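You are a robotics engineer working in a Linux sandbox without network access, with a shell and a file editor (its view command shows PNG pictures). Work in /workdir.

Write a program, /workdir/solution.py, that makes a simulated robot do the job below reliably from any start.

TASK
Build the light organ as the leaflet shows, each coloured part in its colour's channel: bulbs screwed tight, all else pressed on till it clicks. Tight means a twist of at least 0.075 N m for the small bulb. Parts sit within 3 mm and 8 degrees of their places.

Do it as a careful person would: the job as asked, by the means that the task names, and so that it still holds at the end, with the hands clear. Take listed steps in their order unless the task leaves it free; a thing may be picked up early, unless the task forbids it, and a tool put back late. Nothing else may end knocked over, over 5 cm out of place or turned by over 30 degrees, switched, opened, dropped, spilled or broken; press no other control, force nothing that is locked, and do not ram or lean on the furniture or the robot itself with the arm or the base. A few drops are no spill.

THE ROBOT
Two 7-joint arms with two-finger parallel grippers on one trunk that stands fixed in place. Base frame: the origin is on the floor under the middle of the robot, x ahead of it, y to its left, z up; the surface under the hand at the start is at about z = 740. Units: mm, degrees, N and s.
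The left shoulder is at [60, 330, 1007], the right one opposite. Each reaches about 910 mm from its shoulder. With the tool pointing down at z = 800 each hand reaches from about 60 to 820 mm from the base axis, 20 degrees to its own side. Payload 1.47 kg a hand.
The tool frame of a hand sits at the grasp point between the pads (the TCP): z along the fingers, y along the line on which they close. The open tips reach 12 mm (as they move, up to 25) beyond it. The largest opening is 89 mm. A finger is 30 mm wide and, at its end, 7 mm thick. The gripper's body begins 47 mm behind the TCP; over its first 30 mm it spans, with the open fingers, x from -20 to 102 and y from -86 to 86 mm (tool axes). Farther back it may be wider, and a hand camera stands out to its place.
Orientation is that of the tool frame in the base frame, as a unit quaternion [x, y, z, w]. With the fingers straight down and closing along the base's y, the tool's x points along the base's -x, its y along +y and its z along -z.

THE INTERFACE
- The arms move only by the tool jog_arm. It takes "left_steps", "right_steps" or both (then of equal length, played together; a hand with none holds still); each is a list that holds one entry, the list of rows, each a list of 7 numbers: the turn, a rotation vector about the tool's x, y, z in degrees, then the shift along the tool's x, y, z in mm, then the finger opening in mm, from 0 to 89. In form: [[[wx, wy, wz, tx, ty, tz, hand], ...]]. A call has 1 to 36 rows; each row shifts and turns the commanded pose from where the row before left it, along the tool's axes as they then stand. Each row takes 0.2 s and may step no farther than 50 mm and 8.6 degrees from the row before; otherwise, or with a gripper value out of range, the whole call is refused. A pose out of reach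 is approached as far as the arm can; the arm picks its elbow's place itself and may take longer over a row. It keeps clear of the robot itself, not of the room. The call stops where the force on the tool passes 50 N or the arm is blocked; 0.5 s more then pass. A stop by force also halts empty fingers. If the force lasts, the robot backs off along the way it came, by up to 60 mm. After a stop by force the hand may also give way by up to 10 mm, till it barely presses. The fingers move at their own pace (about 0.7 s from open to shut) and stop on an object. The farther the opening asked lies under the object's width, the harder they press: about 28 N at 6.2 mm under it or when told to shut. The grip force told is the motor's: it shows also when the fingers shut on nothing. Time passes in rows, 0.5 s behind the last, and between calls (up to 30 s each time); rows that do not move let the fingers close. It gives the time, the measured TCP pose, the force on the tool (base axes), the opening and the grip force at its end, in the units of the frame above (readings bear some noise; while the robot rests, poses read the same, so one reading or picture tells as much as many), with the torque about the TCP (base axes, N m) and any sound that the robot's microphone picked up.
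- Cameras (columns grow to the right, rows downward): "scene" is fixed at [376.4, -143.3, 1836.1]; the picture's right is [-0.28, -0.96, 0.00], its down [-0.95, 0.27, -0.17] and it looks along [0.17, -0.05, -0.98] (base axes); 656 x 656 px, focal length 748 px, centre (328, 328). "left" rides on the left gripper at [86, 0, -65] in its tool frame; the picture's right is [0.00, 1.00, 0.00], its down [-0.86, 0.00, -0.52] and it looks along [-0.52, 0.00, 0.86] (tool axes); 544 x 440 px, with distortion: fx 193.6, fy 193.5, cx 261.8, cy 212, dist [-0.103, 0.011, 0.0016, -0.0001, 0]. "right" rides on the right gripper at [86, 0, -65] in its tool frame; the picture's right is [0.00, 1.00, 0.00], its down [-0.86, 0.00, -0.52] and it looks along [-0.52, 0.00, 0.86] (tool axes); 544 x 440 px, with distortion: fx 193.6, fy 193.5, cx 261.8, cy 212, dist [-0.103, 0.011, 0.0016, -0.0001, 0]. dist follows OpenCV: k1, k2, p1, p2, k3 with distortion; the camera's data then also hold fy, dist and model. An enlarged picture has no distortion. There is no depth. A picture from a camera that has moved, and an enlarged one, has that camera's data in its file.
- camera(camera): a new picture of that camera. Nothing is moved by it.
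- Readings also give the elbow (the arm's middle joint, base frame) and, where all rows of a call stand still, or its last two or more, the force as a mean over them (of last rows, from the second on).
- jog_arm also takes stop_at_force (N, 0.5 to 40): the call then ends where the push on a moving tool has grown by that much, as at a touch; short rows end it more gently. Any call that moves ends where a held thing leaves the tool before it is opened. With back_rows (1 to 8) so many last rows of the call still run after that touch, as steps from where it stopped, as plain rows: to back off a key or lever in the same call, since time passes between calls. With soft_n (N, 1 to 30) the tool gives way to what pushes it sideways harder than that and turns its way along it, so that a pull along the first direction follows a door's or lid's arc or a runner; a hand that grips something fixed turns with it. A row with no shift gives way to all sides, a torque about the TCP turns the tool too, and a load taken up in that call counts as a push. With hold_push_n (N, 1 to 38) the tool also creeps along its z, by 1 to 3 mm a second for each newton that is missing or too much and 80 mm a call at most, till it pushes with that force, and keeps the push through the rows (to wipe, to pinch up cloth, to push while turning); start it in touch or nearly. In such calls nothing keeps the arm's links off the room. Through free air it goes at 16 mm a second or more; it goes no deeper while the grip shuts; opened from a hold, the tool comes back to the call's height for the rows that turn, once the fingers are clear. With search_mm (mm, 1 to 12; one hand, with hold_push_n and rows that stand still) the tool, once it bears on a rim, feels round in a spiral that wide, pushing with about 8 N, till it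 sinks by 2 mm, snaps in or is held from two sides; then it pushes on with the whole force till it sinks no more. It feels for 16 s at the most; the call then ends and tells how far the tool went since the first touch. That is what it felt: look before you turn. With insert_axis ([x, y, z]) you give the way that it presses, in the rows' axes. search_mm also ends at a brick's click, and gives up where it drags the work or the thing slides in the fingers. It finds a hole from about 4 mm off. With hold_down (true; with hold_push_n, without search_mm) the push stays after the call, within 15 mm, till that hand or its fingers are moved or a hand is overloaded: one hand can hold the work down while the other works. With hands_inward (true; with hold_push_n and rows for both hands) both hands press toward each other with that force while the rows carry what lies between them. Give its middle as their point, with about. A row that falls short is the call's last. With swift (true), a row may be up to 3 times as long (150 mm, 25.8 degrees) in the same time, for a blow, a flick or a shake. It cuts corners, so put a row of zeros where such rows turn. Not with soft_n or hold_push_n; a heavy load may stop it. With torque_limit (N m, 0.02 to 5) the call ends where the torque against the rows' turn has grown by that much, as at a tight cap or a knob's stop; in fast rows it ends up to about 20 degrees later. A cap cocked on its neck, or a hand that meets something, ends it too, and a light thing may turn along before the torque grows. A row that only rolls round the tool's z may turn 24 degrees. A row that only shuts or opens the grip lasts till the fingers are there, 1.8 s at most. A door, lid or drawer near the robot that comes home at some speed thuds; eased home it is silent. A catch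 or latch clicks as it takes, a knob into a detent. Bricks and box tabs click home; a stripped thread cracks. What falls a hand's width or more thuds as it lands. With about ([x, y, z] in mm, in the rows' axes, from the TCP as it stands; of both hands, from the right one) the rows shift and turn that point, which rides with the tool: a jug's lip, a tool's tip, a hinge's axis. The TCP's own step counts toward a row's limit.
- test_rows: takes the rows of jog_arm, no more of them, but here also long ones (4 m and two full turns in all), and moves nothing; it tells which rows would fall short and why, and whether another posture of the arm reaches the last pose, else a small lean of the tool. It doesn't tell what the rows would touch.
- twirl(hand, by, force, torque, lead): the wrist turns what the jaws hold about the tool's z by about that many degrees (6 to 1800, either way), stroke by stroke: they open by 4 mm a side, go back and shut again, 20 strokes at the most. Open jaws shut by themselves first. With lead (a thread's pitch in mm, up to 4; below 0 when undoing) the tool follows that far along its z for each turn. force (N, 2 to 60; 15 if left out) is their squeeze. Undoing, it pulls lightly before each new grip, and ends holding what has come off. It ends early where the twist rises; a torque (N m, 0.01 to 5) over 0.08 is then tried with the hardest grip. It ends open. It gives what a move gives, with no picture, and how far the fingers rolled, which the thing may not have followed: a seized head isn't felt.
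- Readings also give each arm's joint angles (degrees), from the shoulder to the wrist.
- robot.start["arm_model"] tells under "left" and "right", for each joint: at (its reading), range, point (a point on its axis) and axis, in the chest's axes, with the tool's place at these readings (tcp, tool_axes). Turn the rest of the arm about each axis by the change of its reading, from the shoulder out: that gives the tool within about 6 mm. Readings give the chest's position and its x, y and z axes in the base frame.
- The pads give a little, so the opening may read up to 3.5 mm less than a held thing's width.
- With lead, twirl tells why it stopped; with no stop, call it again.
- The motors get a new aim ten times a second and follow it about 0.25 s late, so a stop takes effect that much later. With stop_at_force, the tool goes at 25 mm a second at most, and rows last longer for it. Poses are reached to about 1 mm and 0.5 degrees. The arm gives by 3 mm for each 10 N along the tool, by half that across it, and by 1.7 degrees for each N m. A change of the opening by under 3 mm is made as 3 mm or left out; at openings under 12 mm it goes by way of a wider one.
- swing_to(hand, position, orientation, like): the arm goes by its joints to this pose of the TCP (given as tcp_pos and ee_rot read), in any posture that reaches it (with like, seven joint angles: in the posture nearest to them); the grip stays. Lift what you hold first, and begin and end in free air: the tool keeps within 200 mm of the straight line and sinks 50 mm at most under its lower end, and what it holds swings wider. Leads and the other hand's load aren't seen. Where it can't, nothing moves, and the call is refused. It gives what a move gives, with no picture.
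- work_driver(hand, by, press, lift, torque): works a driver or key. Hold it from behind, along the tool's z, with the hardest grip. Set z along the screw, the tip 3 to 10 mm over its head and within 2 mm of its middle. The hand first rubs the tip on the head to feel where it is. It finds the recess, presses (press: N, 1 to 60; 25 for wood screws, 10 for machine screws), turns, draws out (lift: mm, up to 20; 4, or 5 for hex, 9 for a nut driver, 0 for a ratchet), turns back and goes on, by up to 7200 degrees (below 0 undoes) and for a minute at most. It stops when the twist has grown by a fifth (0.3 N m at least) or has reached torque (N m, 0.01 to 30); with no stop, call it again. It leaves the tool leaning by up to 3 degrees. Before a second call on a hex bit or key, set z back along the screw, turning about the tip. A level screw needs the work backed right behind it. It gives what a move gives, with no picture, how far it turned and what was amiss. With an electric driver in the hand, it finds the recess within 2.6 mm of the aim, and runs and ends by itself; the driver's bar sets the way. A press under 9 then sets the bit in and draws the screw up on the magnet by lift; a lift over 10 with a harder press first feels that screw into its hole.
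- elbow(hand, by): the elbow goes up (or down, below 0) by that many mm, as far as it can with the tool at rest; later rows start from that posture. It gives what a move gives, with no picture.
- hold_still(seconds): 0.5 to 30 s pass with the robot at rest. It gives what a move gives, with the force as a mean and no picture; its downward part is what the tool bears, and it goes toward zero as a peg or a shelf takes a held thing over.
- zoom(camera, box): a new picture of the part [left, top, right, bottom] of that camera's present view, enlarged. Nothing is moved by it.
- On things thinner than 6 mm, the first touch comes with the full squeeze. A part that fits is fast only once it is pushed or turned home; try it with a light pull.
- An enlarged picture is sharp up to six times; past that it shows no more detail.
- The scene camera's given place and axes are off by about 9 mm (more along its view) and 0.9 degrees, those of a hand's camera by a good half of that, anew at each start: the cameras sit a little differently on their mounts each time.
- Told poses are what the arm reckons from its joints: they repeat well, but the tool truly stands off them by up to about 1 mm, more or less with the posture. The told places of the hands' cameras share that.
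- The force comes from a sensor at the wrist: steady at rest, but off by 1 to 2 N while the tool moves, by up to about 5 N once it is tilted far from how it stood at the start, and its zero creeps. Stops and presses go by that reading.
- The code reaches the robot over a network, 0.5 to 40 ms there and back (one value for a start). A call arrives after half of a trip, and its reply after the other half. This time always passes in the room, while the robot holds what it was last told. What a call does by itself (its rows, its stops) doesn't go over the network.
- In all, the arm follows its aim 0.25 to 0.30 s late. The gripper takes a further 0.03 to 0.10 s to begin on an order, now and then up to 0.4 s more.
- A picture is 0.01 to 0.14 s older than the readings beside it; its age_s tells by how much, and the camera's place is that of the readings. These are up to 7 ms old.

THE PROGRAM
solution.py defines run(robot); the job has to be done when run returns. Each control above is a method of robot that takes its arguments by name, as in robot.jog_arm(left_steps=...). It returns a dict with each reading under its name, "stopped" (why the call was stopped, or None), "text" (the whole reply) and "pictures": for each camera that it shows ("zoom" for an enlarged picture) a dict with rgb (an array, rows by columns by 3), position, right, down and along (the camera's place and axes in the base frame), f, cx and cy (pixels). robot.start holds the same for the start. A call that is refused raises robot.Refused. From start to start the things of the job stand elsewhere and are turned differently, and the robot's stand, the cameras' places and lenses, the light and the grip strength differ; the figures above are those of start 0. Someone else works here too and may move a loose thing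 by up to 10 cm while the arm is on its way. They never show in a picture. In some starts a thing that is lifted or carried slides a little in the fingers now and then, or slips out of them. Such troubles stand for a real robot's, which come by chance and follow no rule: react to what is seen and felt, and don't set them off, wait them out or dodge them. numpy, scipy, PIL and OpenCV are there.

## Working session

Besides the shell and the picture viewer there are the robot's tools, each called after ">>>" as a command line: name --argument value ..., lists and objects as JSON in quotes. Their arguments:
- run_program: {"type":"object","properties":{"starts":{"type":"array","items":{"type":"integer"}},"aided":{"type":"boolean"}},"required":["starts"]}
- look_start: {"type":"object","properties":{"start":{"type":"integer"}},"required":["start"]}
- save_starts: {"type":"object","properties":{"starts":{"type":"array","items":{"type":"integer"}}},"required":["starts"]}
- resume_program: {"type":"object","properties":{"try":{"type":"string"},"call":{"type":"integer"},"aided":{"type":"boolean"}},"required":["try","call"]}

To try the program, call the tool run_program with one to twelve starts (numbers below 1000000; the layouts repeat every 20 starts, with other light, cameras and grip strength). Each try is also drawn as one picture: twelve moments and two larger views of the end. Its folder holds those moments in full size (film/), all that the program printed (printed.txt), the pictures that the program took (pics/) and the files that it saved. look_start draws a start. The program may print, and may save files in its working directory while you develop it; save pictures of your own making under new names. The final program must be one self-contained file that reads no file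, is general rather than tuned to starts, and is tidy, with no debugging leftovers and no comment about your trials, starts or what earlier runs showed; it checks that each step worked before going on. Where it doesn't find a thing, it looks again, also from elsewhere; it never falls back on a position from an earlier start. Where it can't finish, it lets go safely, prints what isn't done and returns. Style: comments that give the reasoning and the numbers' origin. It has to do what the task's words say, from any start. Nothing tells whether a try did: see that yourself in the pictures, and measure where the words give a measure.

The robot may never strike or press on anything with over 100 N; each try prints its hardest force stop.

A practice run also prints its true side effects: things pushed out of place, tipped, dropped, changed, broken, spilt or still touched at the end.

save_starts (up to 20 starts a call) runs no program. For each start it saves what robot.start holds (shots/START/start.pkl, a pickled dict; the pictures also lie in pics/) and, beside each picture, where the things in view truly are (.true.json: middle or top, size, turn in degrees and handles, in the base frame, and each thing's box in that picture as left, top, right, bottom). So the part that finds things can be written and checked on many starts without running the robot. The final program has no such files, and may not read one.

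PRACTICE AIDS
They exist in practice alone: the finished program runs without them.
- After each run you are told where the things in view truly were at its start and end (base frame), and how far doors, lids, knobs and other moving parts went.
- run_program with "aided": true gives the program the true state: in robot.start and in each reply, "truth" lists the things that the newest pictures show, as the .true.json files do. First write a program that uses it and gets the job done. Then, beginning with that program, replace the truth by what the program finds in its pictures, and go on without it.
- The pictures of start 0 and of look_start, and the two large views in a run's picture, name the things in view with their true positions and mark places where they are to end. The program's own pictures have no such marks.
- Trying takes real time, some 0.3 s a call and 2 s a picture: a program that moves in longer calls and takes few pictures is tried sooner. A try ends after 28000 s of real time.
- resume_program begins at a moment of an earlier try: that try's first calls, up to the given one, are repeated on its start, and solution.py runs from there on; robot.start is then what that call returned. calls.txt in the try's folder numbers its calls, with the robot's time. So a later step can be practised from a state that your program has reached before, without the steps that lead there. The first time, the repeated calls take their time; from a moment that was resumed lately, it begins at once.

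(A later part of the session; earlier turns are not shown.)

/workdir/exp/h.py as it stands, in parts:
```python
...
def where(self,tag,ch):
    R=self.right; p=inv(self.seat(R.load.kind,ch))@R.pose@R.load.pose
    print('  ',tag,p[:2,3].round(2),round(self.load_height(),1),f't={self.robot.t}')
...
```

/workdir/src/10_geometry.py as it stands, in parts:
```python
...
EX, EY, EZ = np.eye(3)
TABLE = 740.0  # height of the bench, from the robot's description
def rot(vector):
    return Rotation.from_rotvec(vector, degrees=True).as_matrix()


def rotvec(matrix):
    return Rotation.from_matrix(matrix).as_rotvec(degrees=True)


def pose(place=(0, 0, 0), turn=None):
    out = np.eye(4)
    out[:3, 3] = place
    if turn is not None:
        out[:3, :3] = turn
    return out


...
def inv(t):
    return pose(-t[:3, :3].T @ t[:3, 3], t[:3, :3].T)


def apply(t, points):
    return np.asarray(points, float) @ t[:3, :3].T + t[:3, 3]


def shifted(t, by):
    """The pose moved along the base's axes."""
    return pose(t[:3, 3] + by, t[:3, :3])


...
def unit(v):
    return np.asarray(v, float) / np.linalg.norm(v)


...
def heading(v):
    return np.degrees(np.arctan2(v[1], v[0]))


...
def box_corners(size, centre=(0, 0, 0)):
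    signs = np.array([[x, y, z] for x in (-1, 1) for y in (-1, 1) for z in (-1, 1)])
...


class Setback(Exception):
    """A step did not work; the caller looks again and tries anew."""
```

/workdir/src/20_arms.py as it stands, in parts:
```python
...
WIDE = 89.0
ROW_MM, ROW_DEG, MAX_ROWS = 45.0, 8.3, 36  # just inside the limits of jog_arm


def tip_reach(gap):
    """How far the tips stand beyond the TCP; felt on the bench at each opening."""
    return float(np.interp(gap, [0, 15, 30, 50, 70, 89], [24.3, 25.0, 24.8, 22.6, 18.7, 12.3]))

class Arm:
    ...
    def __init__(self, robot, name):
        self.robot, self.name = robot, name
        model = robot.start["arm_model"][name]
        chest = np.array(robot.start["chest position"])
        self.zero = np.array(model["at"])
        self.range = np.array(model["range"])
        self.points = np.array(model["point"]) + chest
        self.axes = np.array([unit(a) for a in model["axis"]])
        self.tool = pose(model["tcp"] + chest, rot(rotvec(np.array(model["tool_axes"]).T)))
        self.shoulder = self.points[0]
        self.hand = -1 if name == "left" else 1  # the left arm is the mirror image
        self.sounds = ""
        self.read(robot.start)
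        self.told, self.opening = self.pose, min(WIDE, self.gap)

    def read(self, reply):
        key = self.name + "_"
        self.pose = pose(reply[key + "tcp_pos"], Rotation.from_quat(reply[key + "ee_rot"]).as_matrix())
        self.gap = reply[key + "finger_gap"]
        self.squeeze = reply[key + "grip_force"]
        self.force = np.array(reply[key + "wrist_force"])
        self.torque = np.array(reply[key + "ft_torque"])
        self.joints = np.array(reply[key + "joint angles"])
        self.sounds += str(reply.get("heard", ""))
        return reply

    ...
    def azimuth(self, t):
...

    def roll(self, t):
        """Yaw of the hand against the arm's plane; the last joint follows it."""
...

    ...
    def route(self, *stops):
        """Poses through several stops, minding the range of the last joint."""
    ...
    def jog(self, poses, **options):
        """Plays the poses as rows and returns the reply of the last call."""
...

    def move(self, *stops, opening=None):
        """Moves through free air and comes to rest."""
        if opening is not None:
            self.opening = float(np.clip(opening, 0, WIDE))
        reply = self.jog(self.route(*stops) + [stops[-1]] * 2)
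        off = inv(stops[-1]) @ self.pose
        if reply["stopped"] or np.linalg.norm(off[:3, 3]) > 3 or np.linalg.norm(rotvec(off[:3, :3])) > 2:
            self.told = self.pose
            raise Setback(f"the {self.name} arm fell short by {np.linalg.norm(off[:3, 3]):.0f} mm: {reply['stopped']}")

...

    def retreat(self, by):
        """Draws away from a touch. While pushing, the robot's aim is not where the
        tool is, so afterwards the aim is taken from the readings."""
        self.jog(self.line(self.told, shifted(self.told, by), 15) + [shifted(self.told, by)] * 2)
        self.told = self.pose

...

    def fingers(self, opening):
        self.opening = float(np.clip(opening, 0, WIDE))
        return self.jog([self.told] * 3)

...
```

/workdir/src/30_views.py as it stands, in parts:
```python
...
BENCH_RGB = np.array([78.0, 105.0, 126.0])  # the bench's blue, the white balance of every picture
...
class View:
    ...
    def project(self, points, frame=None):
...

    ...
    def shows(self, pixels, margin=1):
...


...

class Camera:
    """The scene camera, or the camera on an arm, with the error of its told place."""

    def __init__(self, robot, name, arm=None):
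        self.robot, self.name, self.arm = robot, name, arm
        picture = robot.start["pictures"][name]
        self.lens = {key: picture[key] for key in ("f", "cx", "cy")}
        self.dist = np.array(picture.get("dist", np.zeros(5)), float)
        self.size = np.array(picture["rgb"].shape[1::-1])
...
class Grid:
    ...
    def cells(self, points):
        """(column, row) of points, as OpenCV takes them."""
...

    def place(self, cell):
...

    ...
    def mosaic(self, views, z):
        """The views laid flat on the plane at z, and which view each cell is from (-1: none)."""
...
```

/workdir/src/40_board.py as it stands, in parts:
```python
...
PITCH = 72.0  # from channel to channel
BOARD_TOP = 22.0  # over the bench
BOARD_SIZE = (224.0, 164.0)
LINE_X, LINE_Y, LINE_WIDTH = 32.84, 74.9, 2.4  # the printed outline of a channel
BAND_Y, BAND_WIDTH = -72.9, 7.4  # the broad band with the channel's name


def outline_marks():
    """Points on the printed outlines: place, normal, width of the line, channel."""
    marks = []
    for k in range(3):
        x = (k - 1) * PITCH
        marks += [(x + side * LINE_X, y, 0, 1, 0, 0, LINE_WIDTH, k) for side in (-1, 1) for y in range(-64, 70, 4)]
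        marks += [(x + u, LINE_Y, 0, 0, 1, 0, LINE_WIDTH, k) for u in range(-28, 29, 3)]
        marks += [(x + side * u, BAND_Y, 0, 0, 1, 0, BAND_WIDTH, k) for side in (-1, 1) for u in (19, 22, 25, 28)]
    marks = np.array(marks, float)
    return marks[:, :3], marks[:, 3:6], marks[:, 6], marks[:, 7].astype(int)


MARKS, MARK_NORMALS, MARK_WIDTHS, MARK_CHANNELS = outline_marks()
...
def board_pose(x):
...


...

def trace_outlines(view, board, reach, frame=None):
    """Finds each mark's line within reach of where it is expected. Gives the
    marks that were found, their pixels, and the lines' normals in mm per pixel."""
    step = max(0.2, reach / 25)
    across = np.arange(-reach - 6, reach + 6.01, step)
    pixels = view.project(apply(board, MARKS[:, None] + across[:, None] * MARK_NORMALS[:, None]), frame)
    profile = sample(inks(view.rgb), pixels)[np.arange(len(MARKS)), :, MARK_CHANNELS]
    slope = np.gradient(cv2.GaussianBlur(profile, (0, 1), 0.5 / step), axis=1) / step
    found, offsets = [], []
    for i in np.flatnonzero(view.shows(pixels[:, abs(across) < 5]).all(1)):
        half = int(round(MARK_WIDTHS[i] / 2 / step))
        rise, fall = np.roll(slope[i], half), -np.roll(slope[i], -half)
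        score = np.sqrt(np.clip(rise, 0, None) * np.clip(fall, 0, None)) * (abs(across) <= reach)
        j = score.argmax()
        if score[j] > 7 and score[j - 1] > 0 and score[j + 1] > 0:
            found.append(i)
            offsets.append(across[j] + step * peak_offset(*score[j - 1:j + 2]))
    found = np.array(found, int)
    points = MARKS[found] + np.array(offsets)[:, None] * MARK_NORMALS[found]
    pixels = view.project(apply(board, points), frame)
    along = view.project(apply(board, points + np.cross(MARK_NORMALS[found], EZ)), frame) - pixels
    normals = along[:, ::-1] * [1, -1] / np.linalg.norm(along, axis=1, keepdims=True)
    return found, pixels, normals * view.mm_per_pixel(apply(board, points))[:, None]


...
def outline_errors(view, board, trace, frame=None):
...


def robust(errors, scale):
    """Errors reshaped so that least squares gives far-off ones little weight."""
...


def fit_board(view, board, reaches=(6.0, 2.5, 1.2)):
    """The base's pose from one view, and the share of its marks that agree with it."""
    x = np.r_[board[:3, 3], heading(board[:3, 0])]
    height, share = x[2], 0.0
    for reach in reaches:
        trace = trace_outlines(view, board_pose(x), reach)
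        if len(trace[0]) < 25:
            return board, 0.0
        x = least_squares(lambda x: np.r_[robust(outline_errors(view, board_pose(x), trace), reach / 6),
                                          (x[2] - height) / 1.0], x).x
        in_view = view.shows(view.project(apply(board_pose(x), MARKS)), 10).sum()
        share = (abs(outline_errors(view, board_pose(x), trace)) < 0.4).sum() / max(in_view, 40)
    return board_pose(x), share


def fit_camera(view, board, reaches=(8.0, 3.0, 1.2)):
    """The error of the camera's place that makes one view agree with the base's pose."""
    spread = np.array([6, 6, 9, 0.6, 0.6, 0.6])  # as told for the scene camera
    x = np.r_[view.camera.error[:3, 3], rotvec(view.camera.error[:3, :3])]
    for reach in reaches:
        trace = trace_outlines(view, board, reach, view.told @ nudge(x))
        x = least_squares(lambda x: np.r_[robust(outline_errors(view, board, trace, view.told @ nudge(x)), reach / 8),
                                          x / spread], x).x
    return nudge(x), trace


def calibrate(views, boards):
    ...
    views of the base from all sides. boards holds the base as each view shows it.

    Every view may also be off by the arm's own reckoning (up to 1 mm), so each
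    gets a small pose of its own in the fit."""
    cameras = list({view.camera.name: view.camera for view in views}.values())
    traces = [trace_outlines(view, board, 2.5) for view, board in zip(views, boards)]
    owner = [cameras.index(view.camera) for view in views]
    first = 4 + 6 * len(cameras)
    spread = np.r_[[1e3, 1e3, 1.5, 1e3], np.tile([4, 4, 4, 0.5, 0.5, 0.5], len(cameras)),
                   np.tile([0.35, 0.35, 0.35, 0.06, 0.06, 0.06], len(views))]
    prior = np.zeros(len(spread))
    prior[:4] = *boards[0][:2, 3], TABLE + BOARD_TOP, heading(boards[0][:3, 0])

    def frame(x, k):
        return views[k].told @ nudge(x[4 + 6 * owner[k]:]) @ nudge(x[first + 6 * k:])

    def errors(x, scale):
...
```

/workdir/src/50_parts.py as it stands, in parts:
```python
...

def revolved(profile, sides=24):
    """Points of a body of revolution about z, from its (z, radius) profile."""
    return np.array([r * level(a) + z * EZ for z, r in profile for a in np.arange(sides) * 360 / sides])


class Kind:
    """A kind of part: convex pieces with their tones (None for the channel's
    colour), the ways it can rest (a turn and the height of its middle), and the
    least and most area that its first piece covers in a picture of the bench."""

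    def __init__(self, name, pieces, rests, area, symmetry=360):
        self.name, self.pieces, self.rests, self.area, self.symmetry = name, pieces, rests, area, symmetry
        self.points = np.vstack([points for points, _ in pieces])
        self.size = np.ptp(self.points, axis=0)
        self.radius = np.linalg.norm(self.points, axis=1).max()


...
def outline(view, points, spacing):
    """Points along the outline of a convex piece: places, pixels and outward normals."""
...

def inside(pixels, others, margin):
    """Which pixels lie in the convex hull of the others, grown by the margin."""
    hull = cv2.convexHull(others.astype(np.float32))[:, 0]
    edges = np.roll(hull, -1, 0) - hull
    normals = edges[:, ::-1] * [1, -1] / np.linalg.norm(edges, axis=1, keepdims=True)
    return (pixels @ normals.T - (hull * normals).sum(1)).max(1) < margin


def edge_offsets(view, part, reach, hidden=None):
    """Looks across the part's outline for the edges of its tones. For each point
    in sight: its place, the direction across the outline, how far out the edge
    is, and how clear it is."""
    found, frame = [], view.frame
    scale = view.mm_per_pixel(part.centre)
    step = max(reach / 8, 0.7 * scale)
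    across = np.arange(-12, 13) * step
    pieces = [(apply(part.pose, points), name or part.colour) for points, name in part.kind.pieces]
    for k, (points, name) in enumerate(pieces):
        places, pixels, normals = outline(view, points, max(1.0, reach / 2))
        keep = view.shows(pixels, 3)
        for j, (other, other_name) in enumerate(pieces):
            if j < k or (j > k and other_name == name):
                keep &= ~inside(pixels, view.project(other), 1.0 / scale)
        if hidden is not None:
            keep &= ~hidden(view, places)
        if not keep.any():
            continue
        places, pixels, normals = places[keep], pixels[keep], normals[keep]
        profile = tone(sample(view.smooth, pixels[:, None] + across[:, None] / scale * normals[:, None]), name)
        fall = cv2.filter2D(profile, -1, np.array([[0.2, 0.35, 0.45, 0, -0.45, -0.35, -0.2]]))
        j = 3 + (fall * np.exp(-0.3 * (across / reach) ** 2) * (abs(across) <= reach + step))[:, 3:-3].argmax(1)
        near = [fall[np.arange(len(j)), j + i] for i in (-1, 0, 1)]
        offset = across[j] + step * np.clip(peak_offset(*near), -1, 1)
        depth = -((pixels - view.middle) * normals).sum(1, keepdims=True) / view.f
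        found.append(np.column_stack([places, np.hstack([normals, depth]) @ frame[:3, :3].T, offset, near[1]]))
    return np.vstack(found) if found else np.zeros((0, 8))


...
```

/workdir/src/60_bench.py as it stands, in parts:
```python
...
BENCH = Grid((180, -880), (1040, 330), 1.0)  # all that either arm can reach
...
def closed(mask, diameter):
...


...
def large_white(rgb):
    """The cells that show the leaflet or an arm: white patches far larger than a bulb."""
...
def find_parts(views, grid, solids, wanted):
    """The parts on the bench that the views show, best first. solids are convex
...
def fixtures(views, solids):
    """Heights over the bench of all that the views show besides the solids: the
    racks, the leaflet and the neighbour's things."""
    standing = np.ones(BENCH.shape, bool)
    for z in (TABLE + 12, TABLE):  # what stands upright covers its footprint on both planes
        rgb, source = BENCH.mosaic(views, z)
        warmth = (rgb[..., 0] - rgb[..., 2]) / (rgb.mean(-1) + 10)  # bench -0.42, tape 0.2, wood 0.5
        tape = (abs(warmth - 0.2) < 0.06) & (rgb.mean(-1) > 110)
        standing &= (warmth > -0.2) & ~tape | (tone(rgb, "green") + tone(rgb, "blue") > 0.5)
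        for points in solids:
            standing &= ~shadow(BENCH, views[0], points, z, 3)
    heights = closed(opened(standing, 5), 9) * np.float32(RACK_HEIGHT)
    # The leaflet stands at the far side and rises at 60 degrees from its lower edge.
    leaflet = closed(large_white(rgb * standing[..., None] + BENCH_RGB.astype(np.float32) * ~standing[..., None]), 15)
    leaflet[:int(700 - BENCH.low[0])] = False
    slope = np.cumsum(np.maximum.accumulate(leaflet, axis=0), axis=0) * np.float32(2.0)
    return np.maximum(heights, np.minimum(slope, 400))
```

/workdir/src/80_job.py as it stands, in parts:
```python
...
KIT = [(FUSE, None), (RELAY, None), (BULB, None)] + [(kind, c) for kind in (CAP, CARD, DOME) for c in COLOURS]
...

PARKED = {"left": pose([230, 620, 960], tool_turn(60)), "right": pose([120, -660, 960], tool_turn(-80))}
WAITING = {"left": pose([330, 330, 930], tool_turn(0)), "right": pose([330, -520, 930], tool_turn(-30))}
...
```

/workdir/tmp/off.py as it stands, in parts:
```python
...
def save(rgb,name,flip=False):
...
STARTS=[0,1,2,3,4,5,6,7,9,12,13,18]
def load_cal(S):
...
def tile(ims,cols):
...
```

View /workdir/tmp/a.png

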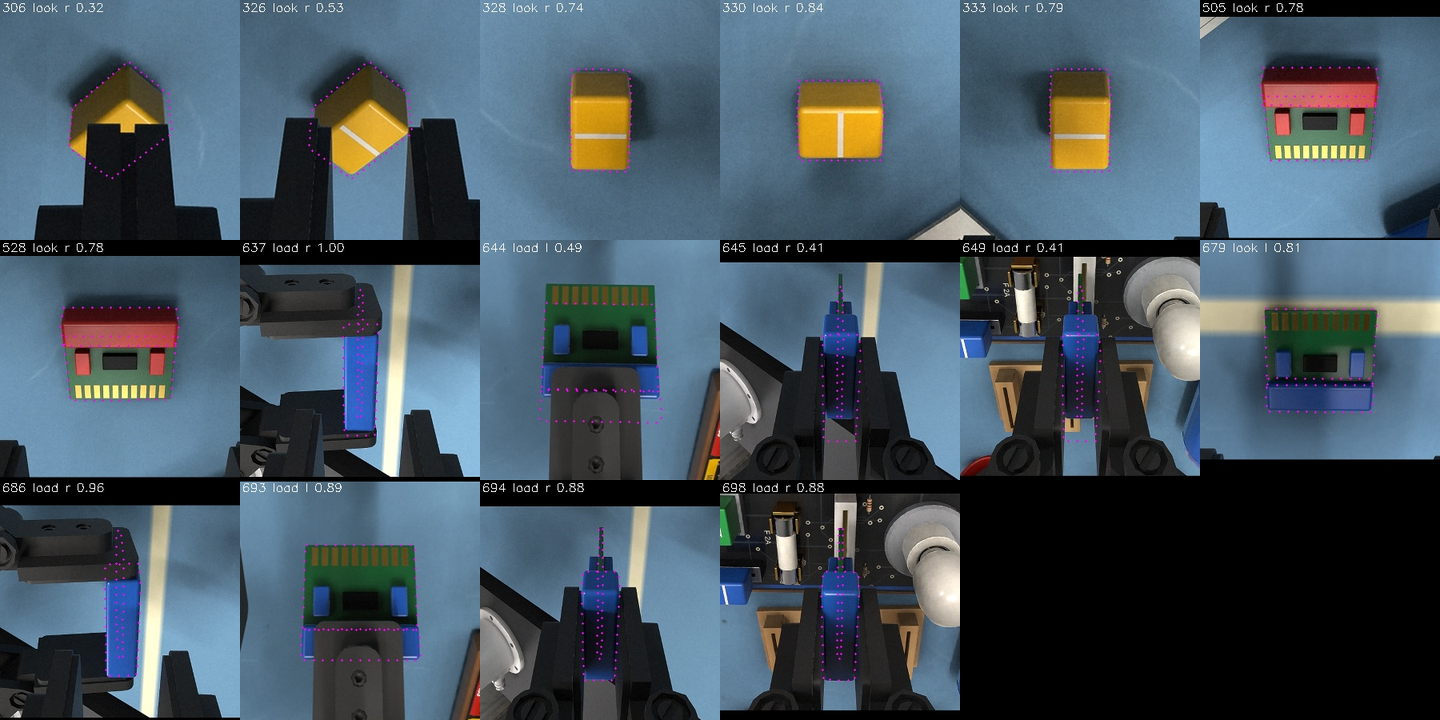

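```bash
cd /workdir; cp -r src tmp/src_v1; python3 - <<'E'
import re
def sub(f,a,b,n=1):
    s=open(f).read(); assert s.count(a)>=1,(f,a); open(f,'w').write(s.replace(a,b) if n==0 else s.replace(a,b,n))
A='src/20_arms.py'
s=open(A).read()
i=s.index('    def move(self'); j=s.index('    def retreat(')
s=s[:i]+'''    def miss(self, goal):
        """How far the tool is from the goal; a degree counts as two millimetres."""
        off = inv(goal) @ self.pose
        return max(np.linalg.norm(off[:3, 3]), 2 * np.linalg.norm(rotvec(off[:3, :3])))

    def move(self, *stops, opening=None, within=1.5):
        """Moves through free air and comes to rest. Rows are steps from the robot's
        own aim, so errors add up; what the readings show to be left is made up for."""
        if opening is not None:
            self.opening = float(np.clip(opening, 0, WIDE))
        for _ in range(4):
            reply = self.jog(self.route(*stops) + [stops[-1]] * 2)
            if reply["stopped"] or self.miss(stops[-1]) < within:
                break
            self.told, stops = self.pose, stops[-1:]
        if reply["stopped"] or self.miss(stops[-1]) > 3:
            raise Setback(f"the {self.name} arm fell short by {self.miss(stops[-1]):.0f} mm: {reply['stopped']}")

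'''+s[j:]
s=s.replace('''    def fingers(self, opening):''','''    def tare(self):
        self.free_force, self.free_torque = self.force, self.torque

    def bear(self, force):
        """One step towards pushing straight down with that force and no other."""
        outwards = rot(self.azimuth(self.pose) * EZ)
        missing = force * EZ - (self.force - self.free_force)
        step = -outwards @ np.linalg.solve(STIFFNESS, outwards.T @ missing)
        return self.jog([shifted(self.told, step)] * 3)

    def push(self, force, floor):
        """Presses harder and harder, up to that force, till something clicks or the
        TCP is down at the floor. Tells the force that it got to."""
        for _ in range(16):
            now = (self.force - self.free_force)[2]
            if self.clicked or now > force - 1.2 or self.pose[2, 3] < floor:
                break
            self.bear(min(force, max(now, 0) + 7))
        return (self.force - self.free_force)[2]

    def ease(self):
        """Takes the strain out of the arm, so that nothing springs when the fingers open."""
        for _ in range(3):
            if np.linalg.norm(self.force - self.free_force - EZ) < 1.5:
                break
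            self.bear(1)

    def pressure_point(self, z):
        """Where on the level plane at z the push on the tool acts."""
        force, torque = self.force - self.free_force, 1000 * (self.torque - self.free_torque)
        down = (z - self.pose[2, 3]) * EZ
        return self.pose[:3, 3] + down + np.cross(EZ, torque - np.cross(down, force)) / max(force[2], 1.0)

    def fingers(self, opening):''')
s=s.replace('''        self.sounds = ""
        self.read(robot.start)
''','''        self.clicked = False
        self.read(robot.start)
        self.tare()
''')
s=s.replace('''        self.sounds += str(reply.get("heard", ""))
''','''        self.clicked |= any(word in str(reply.get("heard")) for word in ("snap", "click"))
''')
s=s.replace('''# just inside the limits of jog_arm
''','''# just inside the limits of jog_arm

# Force per mm that the aim lies beyond a touch (outwards, sideways, up), as felt
# on the bench. Aiming straight down also pushes outwards, which jams a card.
STIFFNESS = np.array([[2.2, 0.0, -1.25], [0.0, 1.9, 0.0], [-1.25, 0.0, 3.2]])
''')
open(A,'w').write(s)

P='src/50_parts.py'
s=open(P).read()
i=s.index('def inside('); j=s.index('def edge_offsets(')
ins=s[i:j]; s=s[:i]+s[j:]
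s=s.replace("outline(view, points, max(1.0, reach / 2))","outline(view, points, np.clip(reach / 2, 1.0, part.kind.radius / 8))")
open(P,'w').write(s)
sub('src/30_views.py','class Camera:',ins+'class Camera:')

B='src/40_board.py'
sub(B,"for side in (-1, 1) for u in (19, 22, 25, 28)]","for side in (-1, 1) for u in range(17, 30, 2)]")
sub(B,'''def trace_outlines(view, board, reach, frame=None):
    """Finds each mark's line within reach of where it is expected. Gives the
    marks that were found, their pixels, and the lines' normals in mm per pixel."""
''','''def marks_in_sight(view, board, solids):
    """Which marks the view shows with both edges of their line clear of the solids."""
    clear = np.ones(len(MARKS), bool)
    for side in (-1, 1):
        pixels = view.project(apply(board, MARKS + side * (MARK_WIDTHS[:, None] / 2 + 0.7) * MARK_NORMALS))
        clear &= view.shows(pixels, 4)
        for points in solids:
            clear &= ~inside(pixels, view.project(points), 0)
    return clear


def trace_outlines(view, board, reach, frame=None, solids=()):
    """Finds each mark's line within reach of where it is expected. Gives the
    marks that were found, their pixels, and the lines' normals in mm per pixel."""
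''')
sub(B,"np.flatnonzero(view.shows(pixels[:, abs(across) < 5]).all(1))","np.flatnonzero(marks_in_sight(view, board, [apply(board, s) for s in FITTINGS] + list(solids)))")
s=open(B).read()
i=s.index('def fit_board('); j=s.index('def fit_camera(')
s=s[:i]+'''def fit_board(view, board, reaches=(6.0, 2.5, 1.2), solids=()):
    """The base's pose from one view, and the share of its marks in sight that
    agree with it: the lesser of those for the lines along and across it."""
    x = np.r_[board[:3, 3], heading(board[:3, 0])]
    height = x[2]
    for reach in reaches:
        trace = trace_outlines(view, board_pose(x), reach, solids=solids)
        if len(trace[0]) < 25:
            return board, 0.0
        x = least_squares(lambda x: np.r_[robust(outline_errors(view, board_pose(x), trace), reach / 6),
                                          (x[2] - height) / 0.3], x).x
    board = board_pose(x)
    in_sight = MARK_NORMALS[marks_in_sight(view, board, [apply(board, s) for s in FITTINGS] + list(solids))]
    agree = MARK_NORMALS[trace[0][abs(outline_errors(view, board, trace)) < 0.5]]
    return board, (agree.sum(0) / np.maximum(in_sight.sum(0), 15))[:2].min()


'''+s[j:]
s=s.replace('''# the broad band with the channel's name
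''','''# the broad band with the channel's name

# What stands on the board in each channel, as convex point sets: relay frame,
# fader, fuse holder, card slot, and the lamp socket with its foot.
FITTINGS = [points + k * PITCH * EX for k in (-1, 0, 1) for points in (
    box_corners((24, 20, 6), (-16, -56, 3)), box_corners((10, 28, 12), (19, -54, 6)),
    box_corners((42, 15, 14), (0, -24, 7)), box_corners((52, 11, 13), (0, 5, 6.5)),
    revolved([(0, 12), (20, 12)]) + 48 * EY, revolved([(0, 23), (5, 23)]) + 48 * EY)]
''')
s=s.replace("spread = np.r_[[1e3, 1e3, 1.5, 1e3]","spread = np.r_[[1e3, 1e3, 0.6, 1e3]")
open(B,'w').write(s)
s=open(P).read()
i=s.index('def revolved('); j=s.index('class Kind:')
rev=s[i:j]; open(P,'w').write(s[:i]+s[j:])
sub('src/10_geometry.py','class Setback(',rev+'class Setback(')

C='src/60_bench.py'
s=open(C).read()
i=s.index('    # The leaflet stands at the far side')
s=s[:i]+'''    white = closed(large_white(np.where(standing[..., None], rgb, BENCH_RGB.astype(np.float32))), 15)
    return np.maximum(heights, leaflets(white))


def leaflets(white):
    """Heights of the leaflets at the far side. Each rises at 60 degrees from the
    edge of its white patch that faces the robot, as only that edge is on the bench."""
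    heights = np.zeros(BENCH.shape, np.float32)
    places = BENCH.place(np.dstack(np.indices(BENCH.shape)[::-1]))
    patches = (white & (places[..., 0] > 700)).astype(np.uint8)
    for contour in cv2.findContours(patches, cv2.RETR_EXTERNAL, cv2.CHAIN_APPROX_SIMPLE)[0]:
        corners = BENCH.place(cv2.approxPolyDP(cv2.convexHull(contour), 4, True)[:, 0])
        for a, b in zip(corners, np.roll(corners, -1, 0)):
            length = np.linalg.norm(b - a)
            if length > 20 and a[1] - b[1] < -0.85 * length:
                along = unit(b - a)
                span, back = (places - a) @ along, (places - a) @ [along[1], -along[0]]
                np.maximum(heights, np.minimum(1.8 * back, 320), out=heights, where=abs(span - length / 2) < length / 2 + 6)
    return heights


'''
open(C,'w').write(s)
E
sed -i 's/^FITTINGS = \[((24.*/XXX/' src/80_job.py; python3 - <<'E'
s=open('/workdir/src/80_job.py').read()
i=s.index('XXX'); j=s.index('PARKED =')
open('/workdir/src/80_job.py','w').write(s[:i]+s[j:])
E
python3 build.py; cat > tmp/t8.py <<'E'
from off import *
ims=[]
for S in STARTS:
    cams,views,b,truth,arms=load_cal(S)
    tiles=[v for t,v in views if t.startswith('tile')] or [v for t,v in views if v.camera.name=='scene' and t!='sboard']
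    solids=[apply(b,p) for p in [box_corners((*BOARD_SIZE,BOARD_TOP),(0,0,-11))]+FITTINGS]
    parts=find_parts(tiles,BENCH,solids,KIT)
    h=fixtures(tiles,solids+[p.points for p in parts])
    rgb=BENCH.mosaic(tiles,TABLE)[0]*0.8
    rgb[...,0]+=np.where(h>27,60+(h//40%2)*60,0); rgb[...,1]+=np.where((h>0)&(h<=27),70,0)
    for p in parts: cv2.circle(rgb,tuple(int(x) for x in BENCH.cells(p.centre)),12,(255,255,0),2)
    ims.append(cv2.resize(rgb[::-1,::-1],None,fx=0.33,fy=0.33,interpolation=cv2.INTER_AREA)); print(S,len(parts),end='; ')
save(tile(ims,4),'a.png')
E
cd tmp; time python3 t8.py
```

```text
0 22; 1 25; 2 23; 3 18; 4 20; 5 24; 6 21; 7 21; 9 24; 12 23; 13 26; 18 20; 
real	1m7.456s
user	1m16.354s
sys	0m1.247s
```

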